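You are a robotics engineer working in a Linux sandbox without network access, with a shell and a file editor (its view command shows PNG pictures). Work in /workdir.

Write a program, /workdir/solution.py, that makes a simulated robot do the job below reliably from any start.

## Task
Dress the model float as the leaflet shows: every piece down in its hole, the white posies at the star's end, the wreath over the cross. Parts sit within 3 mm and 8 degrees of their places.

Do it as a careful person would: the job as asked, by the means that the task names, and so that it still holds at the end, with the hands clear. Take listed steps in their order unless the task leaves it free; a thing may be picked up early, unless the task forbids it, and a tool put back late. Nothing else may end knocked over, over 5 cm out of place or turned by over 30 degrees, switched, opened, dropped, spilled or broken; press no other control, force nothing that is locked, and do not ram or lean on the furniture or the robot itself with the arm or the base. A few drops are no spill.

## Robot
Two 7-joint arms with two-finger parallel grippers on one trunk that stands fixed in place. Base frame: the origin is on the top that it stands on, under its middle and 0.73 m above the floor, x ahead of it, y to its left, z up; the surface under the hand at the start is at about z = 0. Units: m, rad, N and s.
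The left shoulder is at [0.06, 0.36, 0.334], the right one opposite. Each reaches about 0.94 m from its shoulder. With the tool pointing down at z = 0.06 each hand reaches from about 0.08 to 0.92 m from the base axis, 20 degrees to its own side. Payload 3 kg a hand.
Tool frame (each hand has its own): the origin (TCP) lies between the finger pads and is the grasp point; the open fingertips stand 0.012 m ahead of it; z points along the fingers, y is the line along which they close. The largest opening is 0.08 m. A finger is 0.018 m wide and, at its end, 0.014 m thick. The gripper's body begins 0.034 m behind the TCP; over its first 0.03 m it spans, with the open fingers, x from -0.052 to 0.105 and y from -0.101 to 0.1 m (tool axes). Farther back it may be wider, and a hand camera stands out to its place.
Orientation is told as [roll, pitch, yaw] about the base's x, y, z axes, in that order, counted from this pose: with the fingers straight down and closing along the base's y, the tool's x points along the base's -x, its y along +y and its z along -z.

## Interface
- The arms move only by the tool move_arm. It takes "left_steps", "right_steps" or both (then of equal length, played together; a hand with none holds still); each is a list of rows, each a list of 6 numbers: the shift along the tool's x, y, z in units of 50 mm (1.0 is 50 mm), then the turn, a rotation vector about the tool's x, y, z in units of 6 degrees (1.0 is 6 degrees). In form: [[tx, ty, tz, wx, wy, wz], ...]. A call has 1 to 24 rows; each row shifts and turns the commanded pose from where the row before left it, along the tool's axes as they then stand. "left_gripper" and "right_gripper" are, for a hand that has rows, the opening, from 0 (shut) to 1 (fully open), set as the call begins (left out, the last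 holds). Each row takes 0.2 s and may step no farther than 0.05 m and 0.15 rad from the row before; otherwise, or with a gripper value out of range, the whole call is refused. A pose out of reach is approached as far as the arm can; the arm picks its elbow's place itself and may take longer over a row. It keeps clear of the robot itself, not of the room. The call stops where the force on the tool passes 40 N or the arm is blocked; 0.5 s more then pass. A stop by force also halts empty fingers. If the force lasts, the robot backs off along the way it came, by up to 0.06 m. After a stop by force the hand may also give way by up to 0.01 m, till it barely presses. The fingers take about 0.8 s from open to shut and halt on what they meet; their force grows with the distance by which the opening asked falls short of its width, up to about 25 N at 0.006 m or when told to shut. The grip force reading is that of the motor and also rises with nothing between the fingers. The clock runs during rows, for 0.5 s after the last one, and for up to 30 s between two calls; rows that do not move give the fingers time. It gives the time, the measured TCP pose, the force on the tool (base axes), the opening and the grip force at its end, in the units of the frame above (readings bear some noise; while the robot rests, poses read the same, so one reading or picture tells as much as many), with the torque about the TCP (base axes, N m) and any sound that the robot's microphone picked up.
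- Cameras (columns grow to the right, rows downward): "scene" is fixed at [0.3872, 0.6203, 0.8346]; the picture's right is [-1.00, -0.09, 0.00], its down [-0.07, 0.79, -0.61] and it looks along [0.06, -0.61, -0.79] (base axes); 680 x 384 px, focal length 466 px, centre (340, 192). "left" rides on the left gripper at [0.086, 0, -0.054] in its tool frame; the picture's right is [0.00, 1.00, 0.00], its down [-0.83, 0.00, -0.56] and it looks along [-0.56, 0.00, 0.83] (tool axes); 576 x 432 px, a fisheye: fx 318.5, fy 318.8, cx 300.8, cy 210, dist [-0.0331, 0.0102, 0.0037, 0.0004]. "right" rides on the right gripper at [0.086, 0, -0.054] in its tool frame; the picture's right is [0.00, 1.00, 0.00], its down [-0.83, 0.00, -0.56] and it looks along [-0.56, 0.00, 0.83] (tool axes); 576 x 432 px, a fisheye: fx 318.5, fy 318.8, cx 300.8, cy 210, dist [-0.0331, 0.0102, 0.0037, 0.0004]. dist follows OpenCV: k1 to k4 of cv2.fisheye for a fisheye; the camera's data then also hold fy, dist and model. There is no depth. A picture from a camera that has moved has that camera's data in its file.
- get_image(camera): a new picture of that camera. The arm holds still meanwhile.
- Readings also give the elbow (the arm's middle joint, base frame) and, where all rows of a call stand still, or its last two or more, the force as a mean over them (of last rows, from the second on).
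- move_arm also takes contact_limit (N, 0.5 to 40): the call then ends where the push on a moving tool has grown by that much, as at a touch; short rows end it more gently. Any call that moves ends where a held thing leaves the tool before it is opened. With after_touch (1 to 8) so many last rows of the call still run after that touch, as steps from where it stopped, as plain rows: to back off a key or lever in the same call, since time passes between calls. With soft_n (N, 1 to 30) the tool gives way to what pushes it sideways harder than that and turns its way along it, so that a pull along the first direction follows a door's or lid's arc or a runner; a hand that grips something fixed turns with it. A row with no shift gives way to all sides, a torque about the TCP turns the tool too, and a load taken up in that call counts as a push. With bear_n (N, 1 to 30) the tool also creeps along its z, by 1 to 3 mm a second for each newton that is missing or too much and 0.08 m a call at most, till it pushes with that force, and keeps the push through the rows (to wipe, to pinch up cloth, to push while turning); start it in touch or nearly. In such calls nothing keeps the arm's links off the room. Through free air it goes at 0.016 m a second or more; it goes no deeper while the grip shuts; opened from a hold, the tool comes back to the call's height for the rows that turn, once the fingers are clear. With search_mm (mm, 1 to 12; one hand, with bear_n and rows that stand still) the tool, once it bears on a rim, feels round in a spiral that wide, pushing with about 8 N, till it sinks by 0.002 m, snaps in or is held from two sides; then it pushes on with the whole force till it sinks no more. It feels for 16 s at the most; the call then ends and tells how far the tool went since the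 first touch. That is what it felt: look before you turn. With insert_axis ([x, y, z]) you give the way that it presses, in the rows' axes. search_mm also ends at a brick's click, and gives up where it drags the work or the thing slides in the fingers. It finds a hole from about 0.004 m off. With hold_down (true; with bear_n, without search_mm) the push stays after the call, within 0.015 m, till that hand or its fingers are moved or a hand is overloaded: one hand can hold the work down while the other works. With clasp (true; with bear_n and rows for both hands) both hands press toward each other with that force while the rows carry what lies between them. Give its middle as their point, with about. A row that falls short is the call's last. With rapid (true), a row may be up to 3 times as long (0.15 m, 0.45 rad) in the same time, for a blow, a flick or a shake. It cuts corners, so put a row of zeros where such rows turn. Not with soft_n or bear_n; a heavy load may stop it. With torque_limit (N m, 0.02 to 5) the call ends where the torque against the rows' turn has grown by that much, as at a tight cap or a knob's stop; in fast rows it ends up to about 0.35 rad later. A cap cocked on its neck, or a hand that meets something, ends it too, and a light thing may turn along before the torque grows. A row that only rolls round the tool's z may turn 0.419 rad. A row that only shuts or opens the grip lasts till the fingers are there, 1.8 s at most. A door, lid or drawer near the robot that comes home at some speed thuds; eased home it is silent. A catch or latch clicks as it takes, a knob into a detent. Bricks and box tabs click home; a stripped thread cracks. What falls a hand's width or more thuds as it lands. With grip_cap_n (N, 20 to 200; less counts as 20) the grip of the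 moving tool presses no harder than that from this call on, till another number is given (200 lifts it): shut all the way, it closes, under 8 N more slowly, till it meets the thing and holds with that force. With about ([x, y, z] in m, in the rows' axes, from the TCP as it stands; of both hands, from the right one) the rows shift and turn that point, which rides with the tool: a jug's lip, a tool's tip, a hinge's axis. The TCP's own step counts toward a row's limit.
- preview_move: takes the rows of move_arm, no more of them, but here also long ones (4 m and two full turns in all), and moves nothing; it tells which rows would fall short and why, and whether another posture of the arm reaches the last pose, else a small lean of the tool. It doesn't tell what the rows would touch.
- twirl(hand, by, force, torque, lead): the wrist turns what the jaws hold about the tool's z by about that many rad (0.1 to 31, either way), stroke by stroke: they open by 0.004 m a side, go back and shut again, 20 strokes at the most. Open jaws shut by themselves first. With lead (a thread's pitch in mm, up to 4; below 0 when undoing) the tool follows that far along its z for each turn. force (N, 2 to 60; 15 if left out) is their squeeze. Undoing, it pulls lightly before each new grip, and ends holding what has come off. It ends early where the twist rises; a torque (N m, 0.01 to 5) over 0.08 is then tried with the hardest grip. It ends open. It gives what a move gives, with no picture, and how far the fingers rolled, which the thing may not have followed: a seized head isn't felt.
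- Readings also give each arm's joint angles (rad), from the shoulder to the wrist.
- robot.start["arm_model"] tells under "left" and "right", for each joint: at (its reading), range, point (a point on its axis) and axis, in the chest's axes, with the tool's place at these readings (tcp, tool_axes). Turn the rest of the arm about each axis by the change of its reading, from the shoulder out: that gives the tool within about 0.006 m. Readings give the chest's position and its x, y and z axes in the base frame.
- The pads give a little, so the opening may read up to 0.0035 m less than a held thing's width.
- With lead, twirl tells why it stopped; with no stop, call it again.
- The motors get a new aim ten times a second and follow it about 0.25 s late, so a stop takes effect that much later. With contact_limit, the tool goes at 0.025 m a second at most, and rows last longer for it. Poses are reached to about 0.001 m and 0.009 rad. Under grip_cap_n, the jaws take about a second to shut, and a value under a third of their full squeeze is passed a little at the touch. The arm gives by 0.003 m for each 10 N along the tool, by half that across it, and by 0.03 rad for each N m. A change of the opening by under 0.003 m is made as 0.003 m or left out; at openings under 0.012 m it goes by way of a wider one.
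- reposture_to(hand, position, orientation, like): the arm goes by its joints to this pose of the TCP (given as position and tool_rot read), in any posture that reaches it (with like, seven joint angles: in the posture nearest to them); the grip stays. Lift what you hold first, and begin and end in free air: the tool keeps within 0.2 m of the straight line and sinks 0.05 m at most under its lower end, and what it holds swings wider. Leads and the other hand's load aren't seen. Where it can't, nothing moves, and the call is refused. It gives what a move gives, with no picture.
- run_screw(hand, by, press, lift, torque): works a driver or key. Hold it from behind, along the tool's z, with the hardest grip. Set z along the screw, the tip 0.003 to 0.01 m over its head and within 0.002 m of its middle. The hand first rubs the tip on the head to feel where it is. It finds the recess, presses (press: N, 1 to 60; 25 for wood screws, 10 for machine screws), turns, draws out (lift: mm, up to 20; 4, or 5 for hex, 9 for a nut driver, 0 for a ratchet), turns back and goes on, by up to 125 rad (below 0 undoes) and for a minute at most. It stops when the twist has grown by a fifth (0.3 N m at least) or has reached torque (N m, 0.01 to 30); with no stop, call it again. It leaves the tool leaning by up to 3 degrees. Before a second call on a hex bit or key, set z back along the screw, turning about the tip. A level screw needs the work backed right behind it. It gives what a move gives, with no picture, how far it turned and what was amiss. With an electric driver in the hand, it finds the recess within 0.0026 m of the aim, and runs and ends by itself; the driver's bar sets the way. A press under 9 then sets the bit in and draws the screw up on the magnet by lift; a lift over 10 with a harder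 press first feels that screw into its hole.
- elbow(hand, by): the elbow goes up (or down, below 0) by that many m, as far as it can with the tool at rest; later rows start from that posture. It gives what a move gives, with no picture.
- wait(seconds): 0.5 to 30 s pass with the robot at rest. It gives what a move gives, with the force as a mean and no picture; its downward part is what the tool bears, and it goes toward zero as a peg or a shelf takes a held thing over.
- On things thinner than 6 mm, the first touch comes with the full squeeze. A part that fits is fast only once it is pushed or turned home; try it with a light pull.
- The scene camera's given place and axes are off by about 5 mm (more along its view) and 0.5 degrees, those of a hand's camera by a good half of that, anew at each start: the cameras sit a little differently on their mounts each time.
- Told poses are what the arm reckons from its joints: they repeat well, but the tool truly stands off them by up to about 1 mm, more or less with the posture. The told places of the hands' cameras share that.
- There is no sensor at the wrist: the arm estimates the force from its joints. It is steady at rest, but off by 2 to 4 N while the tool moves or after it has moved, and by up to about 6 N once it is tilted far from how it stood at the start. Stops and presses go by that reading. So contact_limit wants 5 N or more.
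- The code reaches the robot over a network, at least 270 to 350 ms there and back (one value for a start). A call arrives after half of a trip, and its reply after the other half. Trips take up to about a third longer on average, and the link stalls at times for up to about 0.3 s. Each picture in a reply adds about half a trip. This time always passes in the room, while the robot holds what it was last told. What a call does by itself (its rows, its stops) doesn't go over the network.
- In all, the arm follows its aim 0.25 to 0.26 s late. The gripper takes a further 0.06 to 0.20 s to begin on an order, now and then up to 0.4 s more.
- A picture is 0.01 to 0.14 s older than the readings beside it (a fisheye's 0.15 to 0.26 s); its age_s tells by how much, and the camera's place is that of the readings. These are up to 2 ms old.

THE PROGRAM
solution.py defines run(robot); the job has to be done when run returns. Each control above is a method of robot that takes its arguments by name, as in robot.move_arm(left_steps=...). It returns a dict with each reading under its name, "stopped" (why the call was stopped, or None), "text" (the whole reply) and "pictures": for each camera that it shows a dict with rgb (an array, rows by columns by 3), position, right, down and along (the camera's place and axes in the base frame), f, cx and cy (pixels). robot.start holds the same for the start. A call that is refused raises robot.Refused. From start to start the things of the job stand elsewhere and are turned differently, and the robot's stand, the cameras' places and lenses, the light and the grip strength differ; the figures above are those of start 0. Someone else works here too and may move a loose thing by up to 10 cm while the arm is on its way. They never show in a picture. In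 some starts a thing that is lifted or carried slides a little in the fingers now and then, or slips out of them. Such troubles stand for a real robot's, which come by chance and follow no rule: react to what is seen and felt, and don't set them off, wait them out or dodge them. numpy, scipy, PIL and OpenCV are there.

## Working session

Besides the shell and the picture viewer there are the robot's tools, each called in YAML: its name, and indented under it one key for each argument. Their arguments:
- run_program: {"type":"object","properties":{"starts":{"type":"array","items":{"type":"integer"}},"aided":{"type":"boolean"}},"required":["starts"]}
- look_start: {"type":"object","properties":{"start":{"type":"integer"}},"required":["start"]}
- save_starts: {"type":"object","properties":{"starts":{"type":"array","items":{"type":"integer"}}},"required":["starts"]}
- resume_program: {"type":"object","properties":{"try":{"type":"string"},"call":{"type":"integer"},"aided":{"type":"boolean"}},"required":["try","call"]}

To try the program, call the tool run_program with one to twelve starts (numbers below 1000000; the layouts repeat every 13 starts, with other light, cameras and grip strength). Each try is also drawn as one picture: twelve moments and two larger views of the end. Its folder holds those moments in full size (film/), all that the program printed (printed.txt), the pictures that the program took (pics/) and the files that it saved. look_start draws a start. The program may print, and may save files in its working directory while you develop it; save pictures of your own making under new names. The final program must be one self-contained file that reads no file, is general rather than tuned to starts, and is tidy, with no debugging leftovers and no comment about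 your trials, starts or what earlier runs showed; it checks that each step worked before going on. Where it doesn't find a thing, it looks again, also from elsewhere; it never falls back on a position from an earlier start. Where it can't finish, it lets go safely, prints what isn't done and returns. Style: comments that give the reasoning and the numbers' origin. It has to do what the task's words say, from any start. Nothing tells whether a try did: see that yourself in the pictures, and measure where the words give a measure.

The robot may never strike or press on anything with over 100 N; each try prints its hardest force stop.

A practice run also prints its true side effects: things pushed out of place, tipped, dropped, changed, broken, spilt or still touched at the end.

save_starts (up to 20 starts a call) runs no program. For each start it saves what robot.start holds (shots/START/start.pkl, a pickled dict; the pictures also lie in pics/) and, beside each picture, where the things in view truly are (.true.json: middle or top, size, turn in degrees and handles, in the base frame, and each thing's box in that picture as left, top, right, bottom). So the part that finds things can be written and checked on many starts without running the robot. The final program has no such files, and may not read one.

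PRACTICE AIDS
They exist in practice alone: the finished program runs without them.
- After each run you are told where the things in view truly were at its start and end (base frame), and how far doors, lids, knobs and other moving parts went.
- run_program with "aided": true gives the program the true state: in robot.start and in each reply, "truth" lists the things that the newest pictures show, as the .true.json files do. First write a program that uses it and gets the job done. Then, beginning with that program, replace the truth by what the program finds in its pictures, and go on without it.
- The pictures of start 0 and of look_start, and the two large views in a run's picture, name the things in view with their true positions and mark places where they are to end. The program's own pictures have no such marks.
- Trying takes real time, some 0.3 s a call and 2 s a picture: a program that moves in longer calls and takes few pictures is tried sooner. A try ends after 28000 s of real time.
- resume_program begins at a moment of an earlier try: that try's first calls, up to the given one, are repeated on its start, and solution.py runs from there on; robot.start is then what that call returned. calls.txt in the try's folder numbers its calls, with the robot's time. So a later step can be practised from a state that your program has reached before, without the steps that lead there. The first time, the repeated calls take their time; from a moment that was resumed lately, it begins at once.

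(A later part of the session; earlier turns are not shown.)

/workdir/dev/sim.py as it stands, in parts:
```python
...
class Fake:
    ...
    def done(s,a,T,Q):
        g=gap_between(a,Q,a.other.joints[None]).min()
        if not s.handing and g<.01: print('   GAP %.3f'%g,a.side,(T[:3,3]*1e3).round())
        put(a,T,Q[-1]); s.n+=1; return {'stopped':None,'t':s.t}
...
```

run_program:
  starts: [52,53,54,55,56,57]
  aided: false

```text
start 52: the program ran to its end; ended at 1250 s after 787 calls; force stops 0; side effects: none; picture: runs/019_start52/film.png
truly, at the start (base frame, m): model float middle [0.446, -0.024, 0.054], turned 136.0 degrees; white posy middle [0.717, -0.156, 0.044], turned 135.0 degrees; pink posy middle [0.661, -0.347, 0.013], turned 97.0 degrees; brass knocker middle [0.629, -0.068, 0.029], turned 135.0 degrees; gilt candlestick middle [0.669, -0.204, 0.034], turned 135.0 degrees; gilt candlestick middle [0.777, -0.211, 0.026], turned 21.0 degrees; little taper middle [0.581, -0.116, 0.037], turned 135.0 degrees; little lantern middle [0.621, -0.252, 0.054], turned 135.0 degrees; little lantern middle [0.577, -0.208, 0.054], turned 135.0 degrees; little taper middle [0.533, -0.164, 0.037], turned 135.0 degrees; wooden cross middle [0.529, -0.256, 0.076], turned 135.0 degrees; yellow wreath middle [0.334, 0.187, 0.027], turned 132.0 degrees; pink posy middle [0.292, 0.233, 0.044], turned 132.0 degrees; white posy middle [0.25, 0.279, 0.044], turned 132.0 degrees; little taper middle [0.283, 0.142, 0.037], turned 132.0 degrees; gilt candlestick middle [0.242, 0.188, 0.034], turned 132.0 degrees
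truly, at the end (base frame, m): model float middle [0.446, -0.024, 0.054], turned 136.0 degrees; white posy middle [0.538, -0.049, 0.104], turned 143.0 degrees; pink posy middle [0.355, 0.001, 0.104], turned 79.0 degrees; brass knocker middle [0.535, 0.067, 0.089], turned 136.0 degrees; gilt candlestick middle [0.472, 0.051, 0.122], turned 164.0 degrees; gilt candlestick middle [0.52, 0.004, 0.122], turned 44.0 degrees; little taper middle [0.52, 0.005, 0.166], turned 128.0 degrees; little lantern middle [0.475, 0.124, 0.114], turned 179.0 degrees; little lantern middle [0.594, 0.01, 0.114], turned 148.0 degrees; little taper middle [0.372, -0.051, 0.166], turned 97.0 degrees; wooden cross middle [0.446, -0.024, 0.185], turned 136.0 degrees; yellow wreath middle [0.445, -0.024, 0.228], turned 108.0 degrees; pink posy middle [0.474, -0.115, 0.104], turned 85.0 degrees; white posy middle [0.419, 0.067, 0.104], turned 98.0 degrees; little taper middle [0.42, -0.1, 0.166], turned 89.0 degrees; gilt candlestick middle [0.42, -0.1, 0.122], turned 92.0 degrees
[592] Setback: the taper doesn't go into its place.
[787] The float is dressed.
[787] END cpu 175 rss 302 MB t 1249

start 53: the program ran to its end; ended at 1390 s after 851 calls; force stops 0; side effects: none; picture: runs/019_start53/film.png
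truly, at the start (base frame, m): model float middle [0.406, -0.005, 0.054], turned 134.0 degrees; white posy middle [0.685, -0.256, 0.013], turned -24.0 degrees; pink posy middle [0.649, -0.331, 0.013], turned -177.0 degrees; brass knocker middle [0.629, -0.068, 0.029], turned 135.0 degrees; gilt candlestick middle [0.572, -0.386, 0.011], turned 26.0 degrees; gilt candlestick middle [0.738, -0.237, 0.026], turned -144.0 degrees; little taper middle [0.581, -0.116, 0.037], turned 135.0 degrees; little lantern middle [0.621, -0.252, 0.054], turned 135.0 degrees; little lantern middle [0.577, -0.208, 0.054], turned 135.0 degrees; little taper middle [0.533, -0.164, 0.037], turned 135.0 degrees; wooden cross middle [0.529, -0.256, 0.076], turned 135.0 degrees; yellow wreath middle [0.356, 0.205, 0.027], turned 135.0 degrees; pink posy middle [0.313, 0.249, 0.044], turned 135.0 degrees; white posy middle [0.269, 0.293, 0.044], turned 135.0 degrees; little taper middle [0.308, 0.157, 0.037], turned 135.0 degrees; gilt candlestick middle [0.12, 0.204, 0.026], turned 58.0 degrees
truly, at the end (base frame, m): model float middle [0.406, -0.005, 0.054], turned 134.0 degrees; white posy middle [0.381, 0.087, 0.104], turned 78.0 degrees; pink posy middle [0.315, 0.022, 0.104], turned 168.0 degrees; brass knocker middle [0.497, 0.084, 0.089], turned 134.0 degrees; gilt candlestick middle [0.379, -0.079, 0.122], turned -164.0 degrees; gilt candlestick middle [0.481, 0.022, 0.122], turned -108.0 degrees; little taper middle [0.481, 0.022, 0.166], turned 149.0 degrees; little lantern middle [0.555, 0.025, 0.114], turned 158.0 degrees; little lantern middle [0.439, 0.144, 0.114], turned 167.0 degrees; little taper middle [0.434, 0.071, 0.166], turned 156.0 degrees; wooden cross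 middle [0.405, -0.005, 0.185], turned 134.0 degrees; yellow wreath middle [0.405, -0.005, 0.228], turned 123.0 degrees; pink posy middle [0.431, -0.097, 0.104], turned 100.0 degrees; white posy middle [0.496, -0.032, 0.104], turned 84.0 degrees; little taper middle [0.379, -0.08, 0.166], turned 95.0 degrees; gilt candlestick middle [0.434, 0.071, 0.122], turned 21.0 degrees
[786] Setback: the cross doesn't go into its place.
[851] The float is dressed.
[851] END cpu 192 rss 274 MB t 1390

start 54: the program ran to its end; ended at 1420 s after 851 calls; force stops 0; side effects: none; picture: runs/019_start54/film.png
truly, at the start (base frame, m): model float middle [0.399, -0.036, 0.054], turned 150.0 degrees; white posy middle [0.684, -0.294, 0.013], turned 168.0 degrees; pink posy middle [0.657, -0.346, 0.013], turned -99.0 degrees; brass knocker middle [0.69, -0.004, 0.009], turned -42.0 degrees; gilt candlestick middle [0.736, -0.223, 0.026], turned -63.0 degrees; gilt candlestick middle [0.765, -0.188, 0.026], turned -125.0 degrees; little taper middle [0.581, -0.116, 0.037], turned 135.0 degrees; little lantern middle [0.621, -0.252, 0.054], turned 135.0 degrees; little lantern middle [0.577, -0.208, 0.054], turned 135.0 degrees; little taper middle [0.533, -0.164, 0.037], turned 135.0 degrees; wooden cross middle [0.529, -0.256, 0.076], turned 135.0 degrees; yellow wreath middle [0.346, 0.19, 0.027], turned 133.0 degrees; pink posy middle [0.304, 0.235, 0.044], turned 133.0 degrees; white posy middle [0.261, 0.28, 0.044], turned 133.0 degrees; little taper middle [0.296, 0.143, 0.037], turned 133.0 degrees; gilt candlestick middle [0.254, 0.189, 0.034], turned 133.0 degrees
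truly, at the end (base frame, m): model float middle [0.399, -0.036, 0.054], turned 150.0 degrees; white posy middle [0.351, 0.045, 0.104], turned -137.0 degrees; pink posy middle [0.305, -0.033, 0.104], turned -126.0 degrees; brass knocker middle [0.463, 0.074, 0.089], turned -30.0 degrees; gilt candlestick middle [0.465, 0.01, 0.122], turned -28.0 degrees; gilt candlestick middle [0.406, 0.043, 0.122], turned -93.0 degrees; little taper middle [0.464, 0.01, 0.166], turned 144.0 degrees; little lantern middle [0.535, 0.032, 0.114], turned 168.0 degrees; little lantern middle [0.391, 0.116, 0.114], turned 174.0 degrees; little taper middle [0.406, 0.043, 0.166], turned 155.0 degrees; wooden cross middle [0.399, -0.037, 0.185], turned 150.0 degrees; yellow wreath middle [0.4, -0.036, 0.228], turned 114.0 degrees; pink posy middle [0.447, -0.117, 0.104], turned 85.0 degrees; white posy middle [0.494, -0.037, 0.104], turned 101.0 degrees; little taper middle [0.334, -0.081, 0.166], turned 110.0 degrees; gilt candlestick middle [0.393, -0.115, 0.122], turned 89.0 degrees
[629] Setback: the lantern isn't where the right hand should hold it.
[851] The float is dressed.
[851] END cpu 194 rss 303 MB t 1419

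start 55: the program ran to its end; ended at 1534 s after 907 calls; force stops 0; side effects: none; picture: runs/019_start55/film.png
truly, at the start (base frame, m): model float middle [0.451, 0.031, 0.054], turned -60.0 degrees; white posy middle [0.64, -0.332, 0.013], turned 169.0 degrees; pink posy middle [0.744, -0.237, 0.013], turned 153.0 degrees; brass knocker middle [0.752, -0.068, 0.009], turned -51.0 degrees; gilt candlestick middle [0.703, -0.275, 0.026], turned -49.0 degrees; gilt candlestick middle [0.625, -0.16, 0.034], turned 135.0 degrees; little taper middle [0.581, -0.116, 0.037], turned 135.0 degrees; little lantern middle [0.621, -0.252, 0.054], turned 135.0 degrees; little lantern middle [0.577, -0.208, 0.054], turned 135.0 degrees; little taper middle [0.533, -0.164, 0.037], turned 135.0 degrees; wooden cross middle [0.529, -0.256, 0.076], turned 135.0 degrees; yellow wreath middle [0.356, 0.205, 0.027], turned 135.0 degrees; pink posy middle [0.313, 0.249, 0.044], turned 135.0 degrees; white posy middle [0.269, 0.293, 0.044], turned 135.0 degrees; little taper middle [0.308, 0.157, 0.037], turned 135.0 degrees; gilt candlestick middle [0.264, 0.201, 0.034], turned 135.0 degrees
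truly, at the end (base frame, m): model float middle [0.451, 0.031, 0.054], turned -60.0 degrees; white posy middle [0.453, -0.064, 0.104], turned -86.0 degrees; pink posy middle [0.532, -0.018, 0.104], turned 84.0 degrees; brass knocker middle [0.341, -0.032, 0.089], turned 120.0 degrees; gilt candlestick middle [0.372, 0.025, 0.122], turned -3.0 degrees; gilt candlestick middle [0.405, -0.033, 0.122], turned 163.0 degrees; little taper middle [0.372, 0.025, 0.166], turned 159.0 degrees; little lantern middle [0.299, 0.04, 0.114], turned -167.0 degrees; little lantern middle [0.382, -0.104, 0.114], turned 158.0 degrees; little taper middle [0.405, -0.033, 0.166], turned 149.0 degrees; wooden cross middle [0.451, 0.03, 0.185], turned 120.0 degrees; yellow wreath middle [0.451, 0.031, 0.228], turned 128.0 degrees; pink posy middle [0.45, 0.126, 0.104], turned 117.0 degrees; white posy middle [0.37, 0.08, 0.104], turned 111.0 degrees; little taper middle [0.497, 0.097, 0.166], turned 113.0 degrees; gilt candlestick middle [0.53, 0.038, 0.122], turned 87.0 degrees
[266] Setback: no candlestick is to be seen.
[468] Setback: the right hand can't reach its aim.
[907] The float is dressed.
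[907] END cpu 201 rss 300 MB t 1534

start 56: the program ran to its end; ended at 1385 s after 859 calls; force stops 0; side effects: none; picture: runs/019_start56/film.png
truly, at the start (base frame, m): model float middle [0.434, 0.013, 0.054], turned 140.0 degrees; white posy middle [0.663, -0.297, 0.013], turned -63.0 degrees; pink posy middle [0.601, -0.369, 0.013], turned 38.0 degrees; brass knocker middle [0.629, -0.068, 0.029], turned 135.0 degrees; gilt candlestick middle [0.718, -0.261, 0.026], turned -135.0 degrees; gilt candlestick middle [0.765, -0.197, 0.026], turned 179.0 degrees; little taper middle [0.581, -0.116, 0.037], turned 135.0 degrees; little lantern middle [0.621, -0.252, 0.054], turned 135.0 degrees; little lantern middle [0.456, -0.161, 0.041], turned -101.0 degrees; little taper middle [0.533, -0.164, 0.037], turned 135.0 degrees; wooden cross middle [0.529, -0.256, 0.076], turned 135.0 degrees; yellow wreath middle [0.355, 0.175, 0.027], turned 136.0 degrees; pink posy middle [0.31, 0.218, 0.044], turned 136.0 degrees; white posy middle [0.26, 0.387, 0.013], turned 139.0 degrees; little taper middle [0.308, 0.126, 0.037], turned 136.0 degrees; gilt candlestick middle [0.181, 0.261, 0.026], turned -58.0 degrees
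truly, at the end (base frame, m): model float middle [0.434, 0.013, 0.054], turned 140.0 degrees; white posy middle [0.4, 0.102, 0.104], turned 163.0 degrees; pink posy middle [0.341, 0.032, 0.104], turned -38.0 degrees; brass knocker middle [0.516, 0.11, 0.089], turned 140.0 degrees; gilt candlestick middle [0.506, 0.046, 0.122], turned -106.0 degrees; gilt candlestick middle [0.455, 0.091, 0.122], turned -145.0 degrees; little taper middle [0.455, 0.091, 0.166], turned 160.0 degrees; little lantern middle [0.579, 0.056, 0.114], turned 162.0 degrees; little lantern middle [0.289, -0.03, 0.114], turned -83.0 degrees; little taper middle [0.506, 0.047, 0.166], turned 139.0 degrees; wooden cross middle [0.433, 0.013, 0.185], turned 140.0 degrees; yellow wreath middle [0.434, 0.013, 0.228], turned 149.0 degrees; pink posy middle [0.467, -0.075, 0.104], turned 91.0 degrees; white posy middle [0.527, -0.005, 0.104], turned -96.0 degrees; little taper middle [0.361, -0.02, 0.166], turned 140.0 degrees; gilt candlestick middle [0.361, -0.02, 0.122], turned -64.0 degrees
[584] Setback: the right hand didn't get to its aim: stopped in row 3 (right hand): the held thing left the tool; the commanded pose is 
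[713] Setback: the taper has slipped out of the fingers.
[859] The float is dressed.
[859] END cpu 200 rss 301 MB t 1385

start 57: the program ran to its end; ended at 1331 s after 834 calls; force stops 0; side effects: none; picture: runs/019_start57/film.png
truly, at the start (base frame, m): model float middle [0.384, -0.036, 0.054], turned 130.0 degrees; white posy middle [0.658, -0.312, 0.013], turned 96.0 degrees; pink posy middle [0.787, -0.203, 0.013], turned -69.0 degrees; brass knocker middle [0.548, -0.065, 0.009], turned -148.0 degrees; gilt candlestick middle [0.669, -0.204, 0.034], turned 135.0 degrees; gilt candlestick middle [0.579, -0.38, 0.026], turned -125.0 degrees; little taper middle [0.581, -0.116, 0.037], turned 135.0 degrees; little lantern middle [0.621, -0.252, 0.054], turned 135.0 degrees; little lantern middle [0.577, -0.208, 0.054], turned 135.0 degrees; little taper middle [0.533, -0.164, 0.037], turned 135.0 degrees; wooden cross middle [0.529, -0.256, 0.076], turned 135.0 degrees; yellow wreath middle [0.354, 0.201, 0.027], turned 136.0 degrees; pink posy middle [0.309, 0.244, 0.044], turned 136.0 degrees; white posy middle [0.265, 0.287, 0.044], turned 136.0 degrees; little taper middle [0.307, 0.152, 0.037], turned 136.0 degrees; gilt candlestick middle [0.262, 0.195, 0.034], turned 136.0 degrees
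truly, at the end (base frame, m): model float middle [0.384, -0.036, 0.054], turned 130.0 degrees; white posy middle [0.365, 0.057, 0.104], turned -16.0 degrees; pink posy middle [0.296, -0.003, 0.104], turned 65.0 degrees; brass knocker middle [0.481, 0.045, 0.089], turned -50.0 degrees; gilt candlestick middle [0.417, 0.037, 0.122], turned 168.0 degrees; gilt candlestick middle [0.461, -0.016, 0.122], turned -90.0 degrees; little taper middle [0.462, -0.016, 0.166], turned 142.0 degrees; little lantern middle [0.534, -0.018, 0.114], turned 164.0 degrees; little lantern middle [0.427, 0.108, 0.114], turned 170.0 degrees; little taper middle [0.351, -0.109, 0.166], turned 143.0 degrees; wooden cross middle [0.384, -0.037, 0.185], turned 130.0 degrees; yellow wreath middle [0.384, -0.037, 0.228], turned 98.0 degrees; pink posy middle [0.403, -0.129, 0.104], turned 60.0 degrees; white posy middle [0.473, -0.07, 0.104], turned 86.0 degrees; little taper middle [0.307, -0.057, 0.166], turned 102.0 degrees; gilt candlestick middle [0.351, -0.109, 0.122], turned 101.0 degrees
[87] Setback: seen from near by, the knocker can't be got at.
[747] Setback: the wreath isn't where it was.
[834] The float is dressed.
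[834] END cpu 186 rss 275 MB t 1331
```

```bash
cd /workdir; ls runs/019_start52 | grep -v '^v' ; ls runs/019_start52/film; cp -r src bak/src_run019
head -c 1500 runs/019_start52/printed.txt
```

```text
calls.txt
film
film.png
log.txt
pics
printed.txt
solution.py
00_0s.png
01_38s.png
02_90s.png
03_154s.png
04_217s.png
05_302s.png
06_422s.png
07_579s.png
08_764s.png
09_943s.png
10_1104s.png
11_1250s.png
[592] Setback: the taper doesn't go into its place.
[787] The float is dressed.
[787] END cpu 175 rss 302 MB t 1249
```

View /workdir/runs/019_start56/film.png

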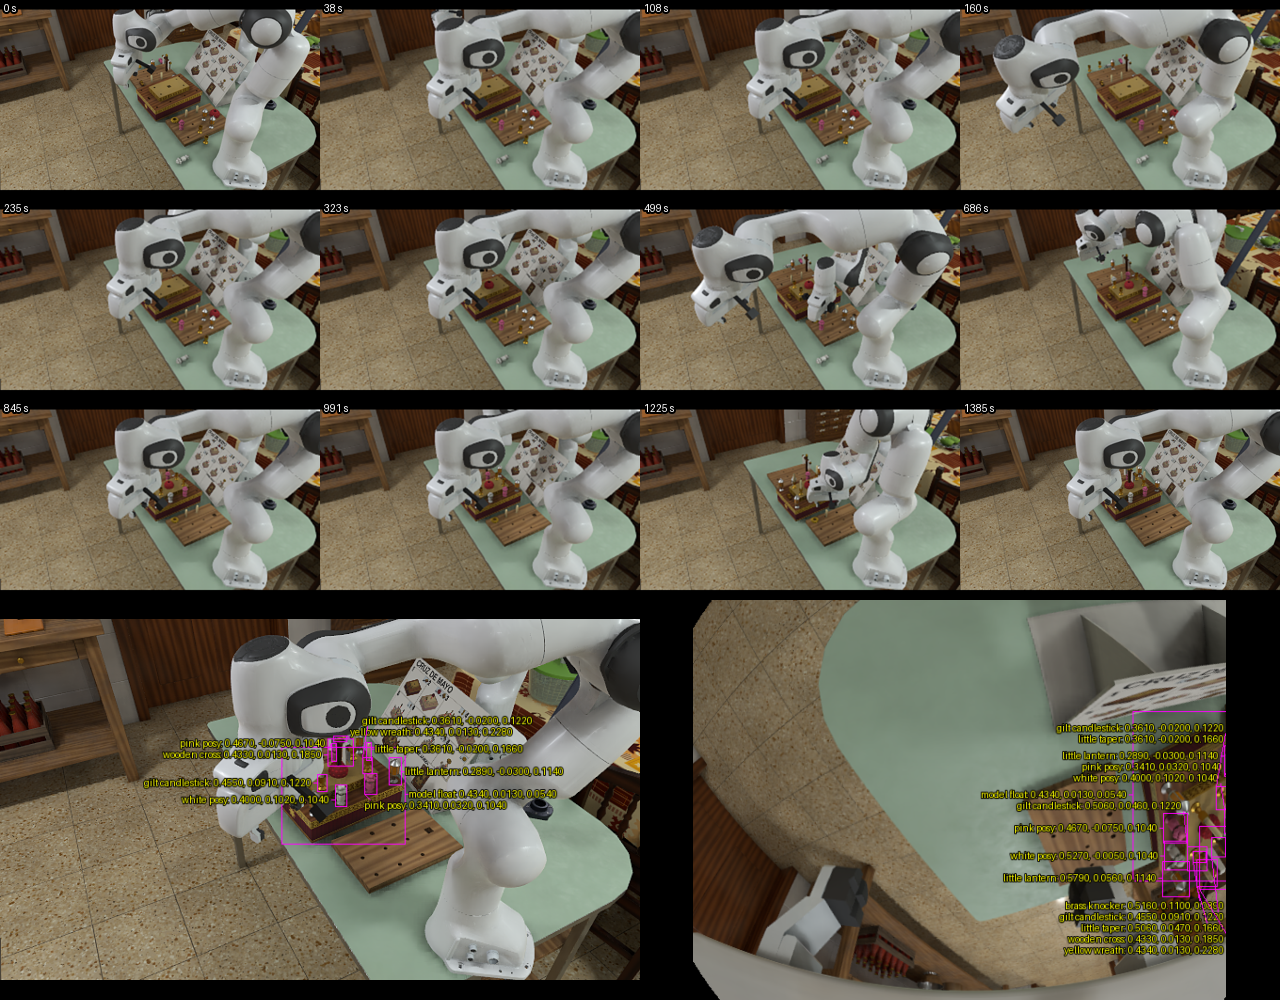

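run_program:
  starts: [58,59,60,61,62,63,64]
  aided: false

```text
start 58: the program ran to its end; ended at 1354 s after 850 calls; force stops 0; side effects: none; picture: runs/020_start58/film.png
truly, at the start (base frame, m): model float middle [0.429, 0.018, 0.054], turned 138.0 degrees; white posy middle [0.717, -0.156, 0.044], turned 135.0 degrees; pink posy middle [0.704, -0.24, 0.013], turned -17.0 degrees; brass knocker middle [0.575, -0.025, 0.009], turned 28.0 degrees; gilt candlestick middle [0.647, -0.329, 0.026], turned 178.0 degrees; gilt candlestick middle [0.625, -0.16, 0.034], turned 135.0 degrees; little taper middle [0.581, -0.116, 0.037], turned 135.0 degrees; little lantern middle [0.621, -0.252, 0.054], turned 135.0 degrees; little lantern middle [0.577, -0.208, 0.054], turned 135.0 degrees; little taper middle [0.533, -0.164, 0.037], turned 135.0 degrees; wooden cross middle [0.529, -0.256, 0.076], turned 135.0 degrees; yellow wreath middle [0.353, 0.212, 0.027], turned 137.0 degrees; pink posy middle [0.364, 0.316, 0.013], turned -36.0 degrees; white posy middle [0.3, 0.072, 0.027], turned 147.0 degrees; little taper middle [0.307, 0.162, 0.037], turned 137.0 degrees; gilt candlestick middle [0.261, 0.204, 0.034], turned 137.0 degrees
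truly, at the end (base frame, m): model float middle [0.429, 0.017, 0.054], turned 138.0 degrees; white posy middle [0.522, -0.004, 0.104], turned 152.0 degrees; pink posy middle [0.337, 0.038, 0.104], turned -58.0 degrees; brass knocker middle [0.514, 0.112, 0.089], turned -41.0 degrees; gilt candlestick middle [0.502, 0.049, 0.122], turned -140.0 degrees; gilt candlestick middle [0.452, 0.094, 0.122], turned 164.0 degrees; little taper middle [0.503, 0.048, 0.166], turned 143.0 degrees; little lantern middle [0.576, 0.057, 0.114], turned 152.0 degrees; little lantern middle [0.451, 0.167, 0.114], turned 172.0 degrees; little taper middle [0.452, 0.094, 0.166], turned 154.0 degrees; wooden cross middle [0.428, 0.017, 0.185], turned 138.0 degrees; yellow wreath middle [0.429, 0.017, 0.228], turned 129.0 degrees; pink posy middle [0.461, -0.072, 0.104], turned 72.0 degrees; white posy middle [0.398, 0.106, 0.104], turned 82.0 degrees; little taper middle [0.356, -0.013, 0.166], turned 117.0 degrees; gilt candlestick middle [0.407, -0.059, 0.122], turned 98.0 degrees
[850] The float is dressed.
[850] END cpu 192 rss 282 MB t 1354

start 59: the program ran to its end; ended at 1222 s after 766 calls; force stops 0; side effects: none; picture: runs/020_start59/film.png
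truly, at the start (base frame, m): model float middle [0.42, 0.043, 0.054], turned 132.0 degrees; white posy middle [0.732, -0.217, 0.013], turned 134.0 degrees; pink posy middle [0.666, -0.123, 0.044], turned 138.0 degrees; brass knocker middle [0.62, -0.082, 0.029], turned 138.0 degrees; gilt candlestick middle [0.67, -0.313, 0.026], turned -131.0 degrees; gilt candlestick middle [0.696, -0.248, 0.026], turned 165.0 degrees; little taper middle [0.574, -0.132, 0.037], turned 138.0 degrees; little lantern middle [0.621, -0.266, 0.054], turned 138.0 degrees; little lantern middle [0.575, -0.224, 0.054], turned 138.0 degrees; little taper middle [0.529, -0.183, 0.037], turned 138.0 degrees; wooden cross middle [0.53, -0.275, 0.076], turned 138.0 degrees; yellow wreath middle [0.356, 0.205, 0.027], turned 135.0 degrees; pink posy middle [0.313, 0.249, 0.044], turned 135.0 degrees; white posy middle [0.269, 0.293, 0.044], turned 135.0 degrees; little taper middle [0.308, 0.157, 0.037], turned 135.0 degrees; gilt candlestick middle [0.264, 0.201, 0.034], turned 135.0 degrees
truly, at the end (base frame, m): model float middle [0.42, 0.043, 0.054], turned 132.0 degrees; white posy middle [0.398, 0.135, 0.104], turned 134.0 degrees; pink posy middle [0.441, -0.05, 0.104], turned 146.0 degrees; brass knocker middle [0.515, 0.127, 0.089], turned 132.0 degrees; gilt candlestick middle [0.451, 0.116, 0.122], turned -77.0 degrees; gilt candlestick middle [0.496, 0.065, 0.122], turned -160.0 degrees; little taper middle [0.496, 0.065, 0.166], turned 157.0 degrees; little lantern middle [0.57, 0.065, 0.114], turned 169.0 degrees; little lantern middle [0.46, 0.189, 0.114], turned 164.0 degrees; little taper middle [0.451, 0.115, 0.166], turned 157.0 degrees; wooden cross middle [0.42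, 0.043, 0.185], turned 132.0 degrees; yellow wreath middle [0.418, 0.044, 0.228], turned 128.0 degrees; pink posy middle [0.331, 0.074, 0.104], turned 120.0 degrees; white posy middle [0.509, 0.011, 0.104], turned 99.0 degrees; little taper middle [0.389, -0.03, 0.166], turned 125.0 degrees; gilt candlestick middle [0.389, -0.031, 0.122], turned 113.0 degrees
[707] Setback: the cross doesn't go into its place.
[766] The float is dressed.
[766] END cpu 166 rss 276 MB t 1222

start 60: the program ran to its end; ended at 1442 s after 835 calls; force stops 0; side effects: none; picture: runs/020_start60/film.png
truly, at the start (base frame, m): model float middle [0.422, -0.003, 0.054], turned -50.0 degrees; white posy middle [0.75, -0.22, 0.013], turned 54.0 degrees; pink posy middle [0.654, -0.295, 0.019], turned 52.0 degrees; brass knocker middle [0.556, -0.053, 0.009], turned 40.0 degrees; gilt candlestick middle [0.73, -0.236, 0.026], turned 95.0 degrees; gilt candlestick middle [0.684, -0.257, 0.026], turned 163.0 degrees; little taper middle [0.581, -0.116, 0.037], turned 135.0 degrees; little lantern middle [0.621, -0.252, 0.054], turned 135.0 degrees; little lantern middle [0.577, -0.208, 0.054], turned 135.0 degrees; little taper middle [0.533, -0.164, 0.037], turned 135.0 degrees; wooden cross middle [0.529, -0.256, 0.076], turned 135.0 degrees; yellow wreath middle [0.356, 0.205, 0.027], turned 135.0 degrees; pink posy middle [0.313, 0.249, 0.044], turned 135.0 degrees; white posy middle [0.269, 0.293, 0.044], turned 135.0 degrees; little taper middle [0.308, 0.157, 0.037], turned 135.0 degrees; gilt candlestick middle [0.264, 0.201, 0.034], turned 135.0 degrees
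truly, at the end (base frame, m): model float middle [0.422, -0.003, 0.054], turned -50.0 degrees; white posy middle [0.439, -0.097, 0.104], turned -67.0 degrees; pink posy middle [0.51, -0.038, 0.104], turned 130.0 degrees; brass knocker middle [0.324, -0.084, 0.089], turned -50.0 degrees; gilt candlestick middle [0.344, -0.023, 0.122], turned 132.0 degrees; gilt candlestick middle [0.387, -0.075, 0.122], turned -163.0 degrees; little taper middle [0.345, -0.022, 0.166], turned 159.0 degrees; little lantern middle [0.271, -0.02, 0.114], turned -170.0 degrees; little lantern middle [0.377, -0.148, 0.114], turned 161.0 degrees; little taper middle [0.388, -0.075, 0.166], turned 142.0 degrees; wooden cross middle [0.421, -0.004, 0.185], turned 130.0 degrees; yellow wreath middle [0.422, -0.004, 0.228], turned 109.0 degrees; pink posy middle [0.404, 0.09, 0.104], turned 124.0 degrees; white posy middle [0.333, 0.031, 0.104], turned 132.0 degrees; little taper middle [0.5, 0.016, 0.166], turned 109.0 degrees; gilt candlestick middle [0.456, 0.069, 0.122], turned 107.0 degrees
[118] Setback: the mound doesn't go into its place.
[165] Setback: the mound doesn't go into its place.
[206] Setback: the knocker isn't where the right hand should hold it.
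[835] The float is dressed.
[835] END cpu 192 rss 282 MB t 1442

start 61: the program ran to its end; ended at 2359 s after 1411 calls; force stops 0; side effects: may taper is still touched; picture: runs/020_start61/film.png
truly, at the start (base frame, m): model float middle [0.417, -0.004, 0.054], turned -28.0 degrees; white posy middle [0.717, -0.156, 0.044], turned 135.0 degrees; pink posy middle [0.673, -0.112, 0.044], turned 135.0 degrees; brass knocker middle [0.629, -0.068, 0.029], turned 135.0 degrees; gilt candlestick middle [0.654, -0.305, 0.026], turned -41.0 degrees; gilt candlestick middle [0.73, -0.252, 0.011], turned 48.0 degrees; little taper middle [0.581, -0.116, 0.037], turned 135.0 degrees; little lantern middle [0.621, -0.252, 0.054], turned 135.0 degrees; little lantern middle [0.577, -0.208, 0.054], turned 135.0 degrees; little taper middle [0.533, -0.164, 0.037], turned 135.0 degrees; wooden cross middle [0.529, -0.256, 0.076], turned 135.0 degrees; yellow wreath middle [0.356, 0.205, 0.027], turned 135.0 degrees; pink posy middle [0.313, 0.249, 0.044], turned 135.0 degrees; white posy middle [0.269, 0.293, 0.044], turned 135.0 degrees; little taper middle [0.308, 0.157, 0.037], turned 135.0 degrees; gilt candlestick middle [0.264, 0.201, 0.034], turned 135.0 degrees
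truly, at the end (base frame, m): model float middle [0.417, -0.004, 0.054], turned -28.0 degrees; white posy middle [0.323, -0.006, 0.104], turned 171.0 degrees; pink posy middle [0.366, 0.076, 0.104], turned 161.0 degrees; brass knocker middle [0.358, -0.116, 0.089], turned 153.0 degrees; gilt candlestick middle [0.353, -0.052, 0.122], turned -1.0 degrees; gilt candlestick middle [0.421, 0.076, 0.122], turned 161.0 degrees; little taper middle [0.353, -0.052, 0.166], turned 151.0 degrees; little lantern middle [0.43, -0.156, 0.114], turned 153.0 degrees; little lantern middle [0.284, -0.078, 0.114], turned 169.0 degrees; little taper middle [0.413, -0.083, 0.166], turned 130.0 degrees; wooden cross middle [0.417, -0.005, 0.185], turned 153.0 degrees; yellow wreath middle [0.418, -0.004, 0.228], turned 104.0 degrees; pink posy middle [0.512, -0.003, 0.104], turned 106.0 degrees; white posy middle [0.469, -0.084, 0.104], turned 81.0 degrees; little taper middle [0.48, 0.041, 0.197], turned -159.0 degrees; gilt candlestick middle [0.413, -0.083, 0.122], turned 98.0 degrees
[325] Setback: the lantern isn't where it was.
[462] Setback: the candlestick isn't where the right hand should hold it.
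[472] Setback: the candlestick isn't where the right hand should hold it.
[479] Setback: the candlestick isn't where the right hand should hold it.
[543] Setback: the candlestick isn't where the right hand should hold it.
[550] Setback: the candlestick isn't where the right hand should hold it.
[557] Setback: the candlestick isn't where the right hand should hold it.
[569] Setback: the candlestick isn't where the right hand should hold it.
[640] Setback: the candlestick isn't where the right hand should hold it.
[650] Setback: the candlestick isn't where the right hand should hold it.
[657] Setback: the candlestick isn't where the right hand should hold it.
[672] Setback: the candlestick isn't where the right hand should hold it.
[740] Setback: the right hand didn't get to its aim: stopped (right hand): the arm was blocked (forearm on something outside); the comma
[1411] Setback: the taper doesn't go into its place.
ABORTED at 1411 t 2359.0 seated 19

start 62: the program ran to its end; ended at 1652 s after 969 calls; force stops 0; side effects: none; picture: runs/020_start62/film.png
truly, at the start (base frame, m): model float middle [0.433, 0.01, 0.054], turned 143.0 degrees; white posy middle [0.793, -0.169, 0.013], turned 142.0 degrees; pink posy middle [0.677, -0.269, 0.013], turned 130.0 degrees; brass knocker middle [0.754, -0.06, 0.009], turned -61.0 degrees; gilt candlestick middle [0.758, -0.201, 0.026], turned -106.0 degrees; gilt candlestick middle [0.558, -0.388, 0.026], turned 104.0 degrees; little taper middle [0.581, -0.116, 0.037], turned 135.0 degrees; little lantern middle [0.621, -0.252, 0.054], turned 135.0 degrees; little lantern middle [0.462, -0.164, 0.047], turned -122.0 degrees; little taper middle [0.533, -0.164, 0.037], turned 135.0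 degrees; wooden cross middle [0.529, -0.256, 0.076], turned 135.0 degrees; yellow wreath middle [0.356, 0.205, 0.027], turned 135.0 degrees; pink posy middle [0.313, 0.249, 0.044], turned 135.0 degrees; white posy middle [0.269, 0.293, 0.044], turned 135.0 degrees; little taper middle [0.308, 0.157, 0.037], turned 135.0 degrees; gilt candlestick middle [0.264, 0.201, 0.034], turned 135.0 degrees
truly, at the end (base frame, m): model float middle [0.433, 0.01, 0.054], turned 143.0 degrees; white posy middle [0.394, 0.096, 0.104], turned 147.0 degrees; pink posy middle [0.339, 0.022, 0.104], turned 28.0 degrees; brass knocker middle [0.509, 0.112, 0.089], turned -37.0 degrees; gilt candlestick middle [0.448, 0.088, 0.122], turned -74.0 degrees; gilt candlestick middle [0.503, 0.047, 0.122], turned 151.0 degrees; little taper middle [0.503, 0.047, 0.166], turned 147.0 degrees; little lantern middle [0.575, 0.062, 0.114], turned 164.0 degrees; little lantern middle [0.423, -0.142, 0.114], turned -131.0 degrees; little taper middle [0.417, -0.069, 0.166], turned 135.0 degrees; wooden cross middle [0.432, 0.009, 0.185], turned 145.0 degrees; yellow wreath middle [0.432, 0.01, 0.228], turned 132.0 degrees; pink posy middle [0.471, -0.077, 0.104], turned 94.0 degrees; white posy middle [0.527, -0.003, 0.104], turned 86.0 degrees; little taper middle [0.362, -0.028, 0.166], turned 104.0 degrees; gilt candlestick middle [0.417, -0.069, 0.122], turned 98.0 degrees
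[126] Setback: the knocker isn't where it was.
[721] Setback: the right hand can't get there from its posture.
[732] Setback: the right hand can't get there from its posture.
[969] The float is dressed.
[969] END cpu 243 rss 284 MB t 1651

start 63: the program ran to its end; ended at 1423 s after 871 calls; force stops 0; side effects: none; picture: runs/020_start63/film.png
truly, at the start (base frame, m): model float middle [0.413, -0.017, 0.054], turned 124.0 degrees; white posy middle [0.715, -0.149, 0.044], turned 136.0 degrees; pink posy middle [0.67, -0.106, 0.044], turned 136.0 degrees; brass knocker middle [0.709, -0.036, 0.009], turned 112.0 degrees; gilt candlestick middle [0.65, -0.311, 0.026], turned 138.0 degrees; gilt candlestick middle [0.609, -0.355, 0.026], turned -13.0 degrees; little taper middle [0.578, -0.113, 0.037], turned 136.0 degrees; little lantern middle [0.621, -0.247, 0.054], turned 136.0 degrees; little lantern middle [0.576, -0.205, 0.054], turned 136.0 degrees; little taper middle [0.531, -0.162, 0.037], turned 136.0 degrees; wooden cross middle [0.529, -0.254, 0.076], turned 136.0 degrees; yellow wreath middle [0.347, 0.176, 0.027], turned 134.0 degrees; pink posy middle [0.341, 0.324, 0.013], turned -11.0 degrees; white posy middle [0.26, 0.265, 0.044], turned 134.0 degrees; little taper middle [0.298, 0.129, 0.037], turned 134.0 degrees; gilt candlestick middle [0.255, 0.173, 0.034], turned 134.0 degrees
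truly, at the end (base frame, m): model float middle [0.413, -0.016, 0.054], turned 125.0 degrees; white posy middle [0.498, -0.059, 0.104], turned 157.0 degrees; pink posy middle [0.422, -0.111, 0.104], turned 163.0 degrees; brass knocker middle [0.517, 0.056, 0.089], turned 124.0 degrees; gilt candlestick middle [0.453, 0.053, 0.122], turned 164.0 degrees; gilt candlestick middle [0.491, -0.004, 0.122], turned 17.0 degrees; little taper middle [0.491, -0.004, 0.166], turned 133.0 degrees; little lantern middle [0.564, -0.012, 0.114], turned 164.0 degrees; little lantern middle [0.47, 0.124, 0.114], turned 167.0 degrees; little taper middle [0.373, -0.084, 0.166], turned 135.0 degrees; wooden cross middle [0.413, -0.017, 0.185], turned 124.0 degrees; yellow wreath middle [0.413, -0.016, 0.228], turned 117.0 degrees; pink posy middle [0.328, 0.026, 0.104], turned 99.0 degrees; white posy middle [0.403, 0.077, 0.104], turned 108.0 degrees; little taper middle [0.334, -0.03, 0.166], turned 111.0 degrees; gilt candlestick middle [0.373, -0.084, 0.122], turned 85.0 degrees
[103] Setback: the right hand didn't get to its aim: stopped (right hand): the held thing left the tool; the commanded pose is now the m
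[871] The float is dressed.
[871] END cpu 206 rss 284 MB t 1422

start 64: the program ran to its end; ended at 1866 s after 1049 calls; force stops 0; side effects: none; picture: runs/020_start64/film.png
truly, at the start (base frame, m): model float middle [0.455, 0.01, 0.054], turned -41.0 degrees; white posy middle [0.66, -0.297, 0.013], turned 84.0 degrees; pink posy middle [0.651, -0.383, 0.013], turned 110.0 degrees; brass knocker middle [0.743, -0.083, 0.009], turned 6.0 degrees; gilt candlestick middle [0.669, -0.211, 0.034], turned 133.0 degrees; gilt candlestick middle [0.732, -0.248, 0.026], turned 132.0 degrees; little taper middle [0.585, -0.12, 0.037], turned 133.0 degrees; little lantern middle [0.619, -0.257, 0.054], turned 133.0 degrees; little lantern middle [0.577, -0.212, 0.054], turned 133.0 degrees; little taper middle [0.535, -0.166, 0.037], turned 133.0 degrees; wooden cross middle [0.527, -0.258, 0.076], turned 133.0 degrees; yellow wreath middle [0.356, 0.205, 0.027], turned 135.0 degrees; pink posy middle [0.313, 0.249, 0.044], turned 135.0 degrees; white posy middle [0.351, 0.313, 0.013], turned -79.0 degrees; little taper middle [0.308, 0.157, 0.037], turned 135.0 degrees; gilt candlestick middle [0.057, 0.185, 0.011], turned -149.0 degrees
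truly, at the end (base frame, m): model float middle [0.455, 0.01, 0.054], turned -41.0 degrees; white posy middle [0.488, -0.079, 0.104], turned -140.0 degrees; pink posy middle [0.548, -0.009, 0.104], turned -37.0 degrees; brass knocker middle [0.372, -0.086, 0.089], turned -41.0 degrees; gilt candlestick middle [0.434, -0.067, 0.122], turned 157.0 degrees; gilt candlestick middle [0.382, -0.022, 0.122], turned 173.0 degrees; little taper middle [0.383, -0.022, 0.166], turned 137.0 degrees; little lantern middle [0.31, -0.031, 0.114], turned 176.0 degrees; little lantern middle [0.435, -0.14, 0.114], turned 149.0 degrees; little taper middle [0.435, -0.067, 0.166], turned 150.0 degrees; wooden cross middle [0.455, 0.009, 0.185], turned 139.0 degrees; yellow wreath middle [0.456, 0.009, 0.228], turned 102.0 degrees; pink posy middle [0.423, 0.099, 0.104], turned 130.0 degrees; white posy middle [0.363, 0.029, 0.104], turned 153.0 degrees; little taper middle [0.529, 0.043, 0.166], turned 83.0 degrees; gilt candlestick middle [0.529, 0.042, 0.122], turned 123.0 degrees
[179] Setback: the knocker isn't where it was.
[964] Setback: the taper doesn't go into its place.
[1049] The float is dressed.
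[1049] END cpu 268 rss 278 MB t 1866
```

```bash
cd /workdir; L=runs/020_start61/log.txt; awk '/\[42[0-9]\]/{p=1} p{print} /\[482\]/{exit}' $L | cut -c1-210 | head -120
```

```text
    [421] t754 r move n1 [125.5 159.2 200.8] q [ 0.1  0.4  1.3  2.3 -0.5  0.8 -1.3] F [ 1. -0. -0.] w80.0   
    [422] t757 r repo n0 [ 466.7 -178.4  238.5] q [-0.2 -0.1  0.7  2.4 -0.2  1.  -1.1] F [ 1.  0. -0.] w80.0   
    [423] t759 r repo n0 [ 391.2 -515.   387.3] q [-0.4 -0.6 -0.   2.5 -0.   1.2 -0.8] F [ 1. -1. -1.] w80.0   
    [424] t763 l repo n0 [391.7 514.6 387.6] q [-0.4 -0.6 -0.   2.5 -0.   1.2 -0.8] F [3. 0. 1.] w79.6   
    [425] t767 r repo n0 [387.7  -5.4 291.5] q [ 0.6 -0.1  0.1  2.4  0.3  0.9  1.4] F [ 2. -2.  1.] w80.0   
    [426] look right v104
    [427] t771 r repo n0 [383.5 -29.  291.6] q [ 0.6 -0.1  0.1  2.2  0.1  1.2  0.2] F [ 2.  1. -0.] w80.0   
    [428] look right v105
    [429] t774 r repo n0 [406.9 -37.6 291.3] q [ 0.7 -0.1  0.1  2.3 -0.2  1.1 -1. ] F [ 0. -1. -0.] w80.0   
    [430] look right v106
      fit confirm float n971 s0.89 w0.87 d[-0.3  1.3 -0. ] r[-0.  -0.   0.5] 
      fit confirm board n171 s0.81 w0.81 d[-0.1  0.3 -0. ] r[-0. -0.  0.] 
      fit confirm board n149 s0.89 w0.83 d[-0.4 -0.7 -0. ] r[-0.   0.  -0.1] 
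  searched: missing {'lantern': 1} []
> search [360. 220.  32.]
    [431] t780 r repo n0 [ 390.4 -515.2  387.9] q [-0.4 -0.6 -0.   2.5 -0.   1.2 -0.8] F [-0. -0.  0.] w80.0   
    [432] t782 l repo n0 [362.5 238.2 202.8] q [ 0.3 -0.4  0.1  2.9 -0.3  0.8 -1.1] F [1. 2. 1.] w79.6   
    [433] look left v107
    [434] t786 l repo n0 [341.6 226.4 203. ] q [ 0.4 -0.4  0.1  2.8  0.1  1.   0.1] F [1. 1. 0.] w79.6   
    [435] look left v108
    [436] t789 l repo n0 [351.1 202.8 202.4] q [ 0.5 -0.4 -0.1  2.9  0.3  0.7  1.2] F [1. 0. 1.] w79.6   
    [437] look left v109
      fit confirm float n653 s0.75 w0.72 d[ 1.4  0.1 -0. ] r[-0.   0.   0.1] 
      fit confirm board n298 s0.71 w0.70 d[ 1.1  0.1 -0. ] r[0. 0. 0.] 
      fit confirm board n8 s0.75 w0.86 d[ 0.2  0.3 -0. ] r[-0.  0.  0.] 
  searched: missing {} ['wreath[356. 206.  27.] 0.71', 'pink posy[313. 250.  43.] 0.54', 'taper[309. 158.  36.] 0.80']
  scene float [418.  -4.] -27.9 boards 2 seated 5 missing {} odd ['candlestick[129. 264.  11.]', 'lantern[ 58. 162.  13.]'] cpu 25
  chose <candlestick [129. 264.  11.] right foot-4 m3.0 tilt21 op31 sk3 ptilt94> 2.9s
> take <candlestick [129. 264.  11.] right foot-4 m3.0 tilt21 op31 sk3 ptilt94> 
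    [438] t802 l repo n0 [537.6 597.4 400.7] q [ 0.8 -0.3 -1.3  2.   0.   1.2 -0.8] F [ 2.  1. -0.] w79.6   
    [439] t805 r repo n0 [ 511.2 -126.8  287.7] q [ 0.3 -0.1  0.1  2.3  0.   0.9 -1. ] F [ 1. -1.  0.] w80.0   
    [440] t808 r repo n0 [168.4 233.4 124.5] q [ 1.1  0.4  0.3  2.1  0.1  0.6 -1.2] F [3. 0. 0.] w80.0   
    [441] look right v110
      fit confirm board n95 s0.89 w0.89 d[-0.4 -0.6 -0. ] r[-0.  -0.  -0.1] 
      fit measure lantern n127 s0.63 w0.62 d[-1.6  0.   0. ] r[-0.  -0.  -0.1] 
      fit measure white posy n176 s0.74 w0.72 d[-0.3  0.2  0. ] r[ 0.   0.  -0.5] 
      fit measure lantern n166 s0.70 w0.68 d[-0.7  1.   0. ] r[ 0.  -0.  -0.4] 
      fit measure candlestick n100 s0.78 w0.78 d[-0.   0.2  0. ] r[-0.   0.  -0.1] 
  chose <candlestick [129. 264.  11.] right foot-4 m2.0 tilt21 op32 sk6 ptilt94> 2.8s
    [443] t815 r move n5 grip=0.4 [151.4 241.7 105.5] q [ 0.9  0.5  0.5  2.2  0.2  0.3 -1.5] F [1. 1. 0.] w32.7   
    [444] look right v111
      fit confirm board n78 s0.91 w0.92 d[ 0.2 -0.5 -0. ] r[-0. -0.  0.] 
      fit measure lantern n144 s0.55 w0.55 d[ 0.2 -0.5  0. ] r[ 0.   0.  -0.2] 
      fit measure white posy n346 s0.76 w0.72 d[ 0.2 -0.   0. ] r[-0.   0.  -0.8] 
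      fit measure lantern n359 s0.68 w0.67 d[ 0.  -0.2 -0. ] r[ 0.  -0.  -0.2] 
      fit measure candlestick n114 s0.76 w0.77 d[ 0.2 -0.3  0. ] r[-0.  -0.  -0.2] 
    [446] t821 r move n6 cont=6 [146.2 248.6  19.5] q [ 1.   0.7  0.4  2.1  0.2  0.1 -1.5] F [ 1. -0.  1.] w32.7   
    [447] t822 r move n1 grip=0.0 [146.1 248.3  19.4] q [ 1.   0.7  0.4  2.1  0.2  0.1 -1.5] F [0. 0. 1.] w22.2   
    [448] t824 r move n6 [146.5 248.3  48.8] q [ 1.   0.7  0.4  2.1  0.2  0.2 -1.5] F [ 1.  2. -1.] w22.2   
    [449] look right v112
      fit find_load candlestick n85 s0.64 w0.58 d[-1.6  0.8  0.7] r[-0.1  0.3 -0.7] 
      load candlestick [-7.3  0.4 10.3] [-0.91 -0.01  0.42] doubts 0
> hand_over right  
    [451] t828 r move n4 [146.2 248.4 189.3] q [ 0.9  0.3  0.5  2.2  0.3  0.4 -1.4] F [ 1.  0. -0.] w22.2   
    [452] t830 r repo n0 [ 503.2 -112.5  299. ] q [ 0.2 -0.1  0.2  2.3  0.1  0.8 -1.1] F [-2.  2. -0.] w22.2   
    [453] t832 r repo n0 [ 390.1 -515.3  386.8] q [-0.4 -0.6 -0.   2.5 -0.   1.2 -0.8] F [ 1. -0. -1.] w22.2   
    [454] t836 l repo n0 [391.3 514.9 387.7] q [-0.4 -0.6 -0.   2.5 -0.   1.2 -0.8] F [2. 0. 1.] w79.6   
    [455] t839 r repo n0 [512.9 134.4 231. ] q [ 0.3  0.5  0.4  1.9  1.   0.9 -1.2] F [1. 0. 2.] w22.2   
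    [456] look right v113
      fit find_load candlestick n82 s0.48 w0.55 d[-0.  -0.9 -1.1] r[-0.9  1.3 -1.5] 
      load candlestick [-7.3  0.4 10.3] [-0.91 -0.01  0.42] doubts 0
    [457] t843 l repo n0 [557.5 256.6 254.7] q [-0.3  0.4  0.1  2.   1.   1.7 -1.2] F [ 1. -2.  1.] w79.6   
    [459] t845 l move n1 grip=0.31 [557.4 256.5 254.6] q [-0.3  0.4  0.1  2.   1.   1.7 -1.2] F [ 1. -2.  2.] w24.9   
    [460] look left v114
      fit hand_over candlestick n136 s0.35 w0.38 d[ 0.7 -0.7  0.8] r[-0.1  0.   0.1] 
    [461] t847 l move n1 [560.6 265.6 256.7] q [-0.3  0.4  0.1  2.   1.   1.7 -1.2] F [ 2. -2.  0.] w24.9   
    [462] look right v115
      fit find_load candlestick n84 s0.49 w0.55 d[ 0.  -1.  -1.3] r[-1.   1.6 -1.6] 
      load candlestick [-7.3  0.4 10.3] [-0.91 -0.01  0.42] doubts 0
PRINT Setback: the candlestick isn't where the right hand should hold it.
> hand_over right  
    [463] t851 l repo n0 [391.6 515.  387.9] q [-0.4 -0.6 -0.   2.5 -0.   1.3 -0.8] F [ 2. -0.  0.] w24.9   
    OTHER POSTURE [ 0.46  0.12  0.26  2.06  0.36  0.74 -0.74] [ 0.57  0.11  0.15  2.06  0.38  0.75 -0.75]
    [464] t853 r repo n0 [505.   63.5 310.3] q [ 0.5  0.1  0.3  2.1  0.4  0.7 -0.7] F [ 1.  1. -0.] w22.2   
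    [465] look right v116
      fit find_load candlestick n84 s0.35 w0.42 d[-0.1  0.4  0.1] r[0.1 0.3 0.1] 
      load candlestick [-7.3  0.4 10.3] [-0.91 -0.01  0.42] doubts 1
    [466] t857 l repo n0 [564.5 179.3 294.7] q [-0.3  0.6  0.3  1.8  1.1  1.9 -0.9] F [0. 0. 1.] w24.9   
    [467] look left v117
      fit hand_over candlestick n132 s0.39 w0.42 d[ 0.2 -1.3  0. ] r[ 0.9 -0.3  0.4] 
    [469] t861 l move n3 cont=6 [535.9 130.9 298.2] q [-0.3  0.5  0.3  1.9  1.1  1.8 -0.9] F [ 2. -0.  1.] w24.9   
    [470] look left v118
      fit hand_over candlestick n309 s0.34 w0.34 d[ 0.6 -0.8 -0.1] r[ 1.  -0.3  0.5] 
    [471] t863 l move n4 [569.3 189.3 294.5] q [-0.3  0.6  0.3  1.8  1.1  1.9 -0.9] F [ 1. -1. -0.] w24.9   
    [472] look right v119
      fit find_load candlestick n87 s0.39 w0.38 d[0.4 1.5 0.7] r[ 0.2  0.5 -0.4] 
      load candlestick [ 9.5 -0.5  3.9] [-0.94  0.04  0.33] doubts 0
PRINT Setback: the candlestick isn't where the right hand should hold it.
> hand_over right  
    [473] t868 l repo n0 [391.6 514.6 387.3] q [-0.4 -0.6 -0.   2.5 -0.   1.2 -0.8] F [ 1. -1.  1.] w24.9   
    [474] t873 r repo n0 [ 433.8 -118.3  255.9] q [ 0.1  0.3  0.2  2.1  0.7  1.7 -2.8] F [2. 1. 2.] w22.2   
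    [475] look right v120
      fit find_load candlestick n112 s0.46 w0.48 d[ 0.2  0.  -0.2] r[-0.  -0.1  0.1] 
      load candlestick [ 9.5 -0.5  3.9] [-0.94  0.04  0.33] doubts 0
    [476] t878 l repo n0 [ 342.  -119.2  322.1] q [ 1.  -0.   0.2  2.2 -1.1  1.  -0. ] F [ 2.  1. -0.] w24.9   
    [477] look left v121
      fit hand_over candlestick n114 s0.29 w0.35 d[ 2.1  1.7 -0.1] r[-0.2 -0.2 -0.2] 
    [478] t880 l move n1 [ 334.8 -119.2  327.6] q [ 1.  -0.   0.2  2.2 -1.1  1.  -0. ] F [ 2.  1. -0.] w24.9   
    [479] look right v122
      fit find_load candlestick n113 s0.47 w0.48 d[ 0.2  0.1 -0.2] r[ 0.2 -0.1 -0. ] 
      load candlestick [ 9.5 -0.5  3.9] [-0.94  0.04  0.33] doubts 0
PRINT Setback: the candlestick isn't where the right hand should hold it.
> survey
    [481] t884 r move n10 [ 433.8 -117.6  676.6] q [ 0.   0.1  0.2  1.3  1.1  2.4 -2.1] F [1. 2. 1.] w22.2   
    [482] t888 r repo n0 [ 391.2 -515.   675.5] q [-0.4 -0.4 -0.   1.6 -0.   2.  -0.8] F [0. 2. 0.] w22.2   
```

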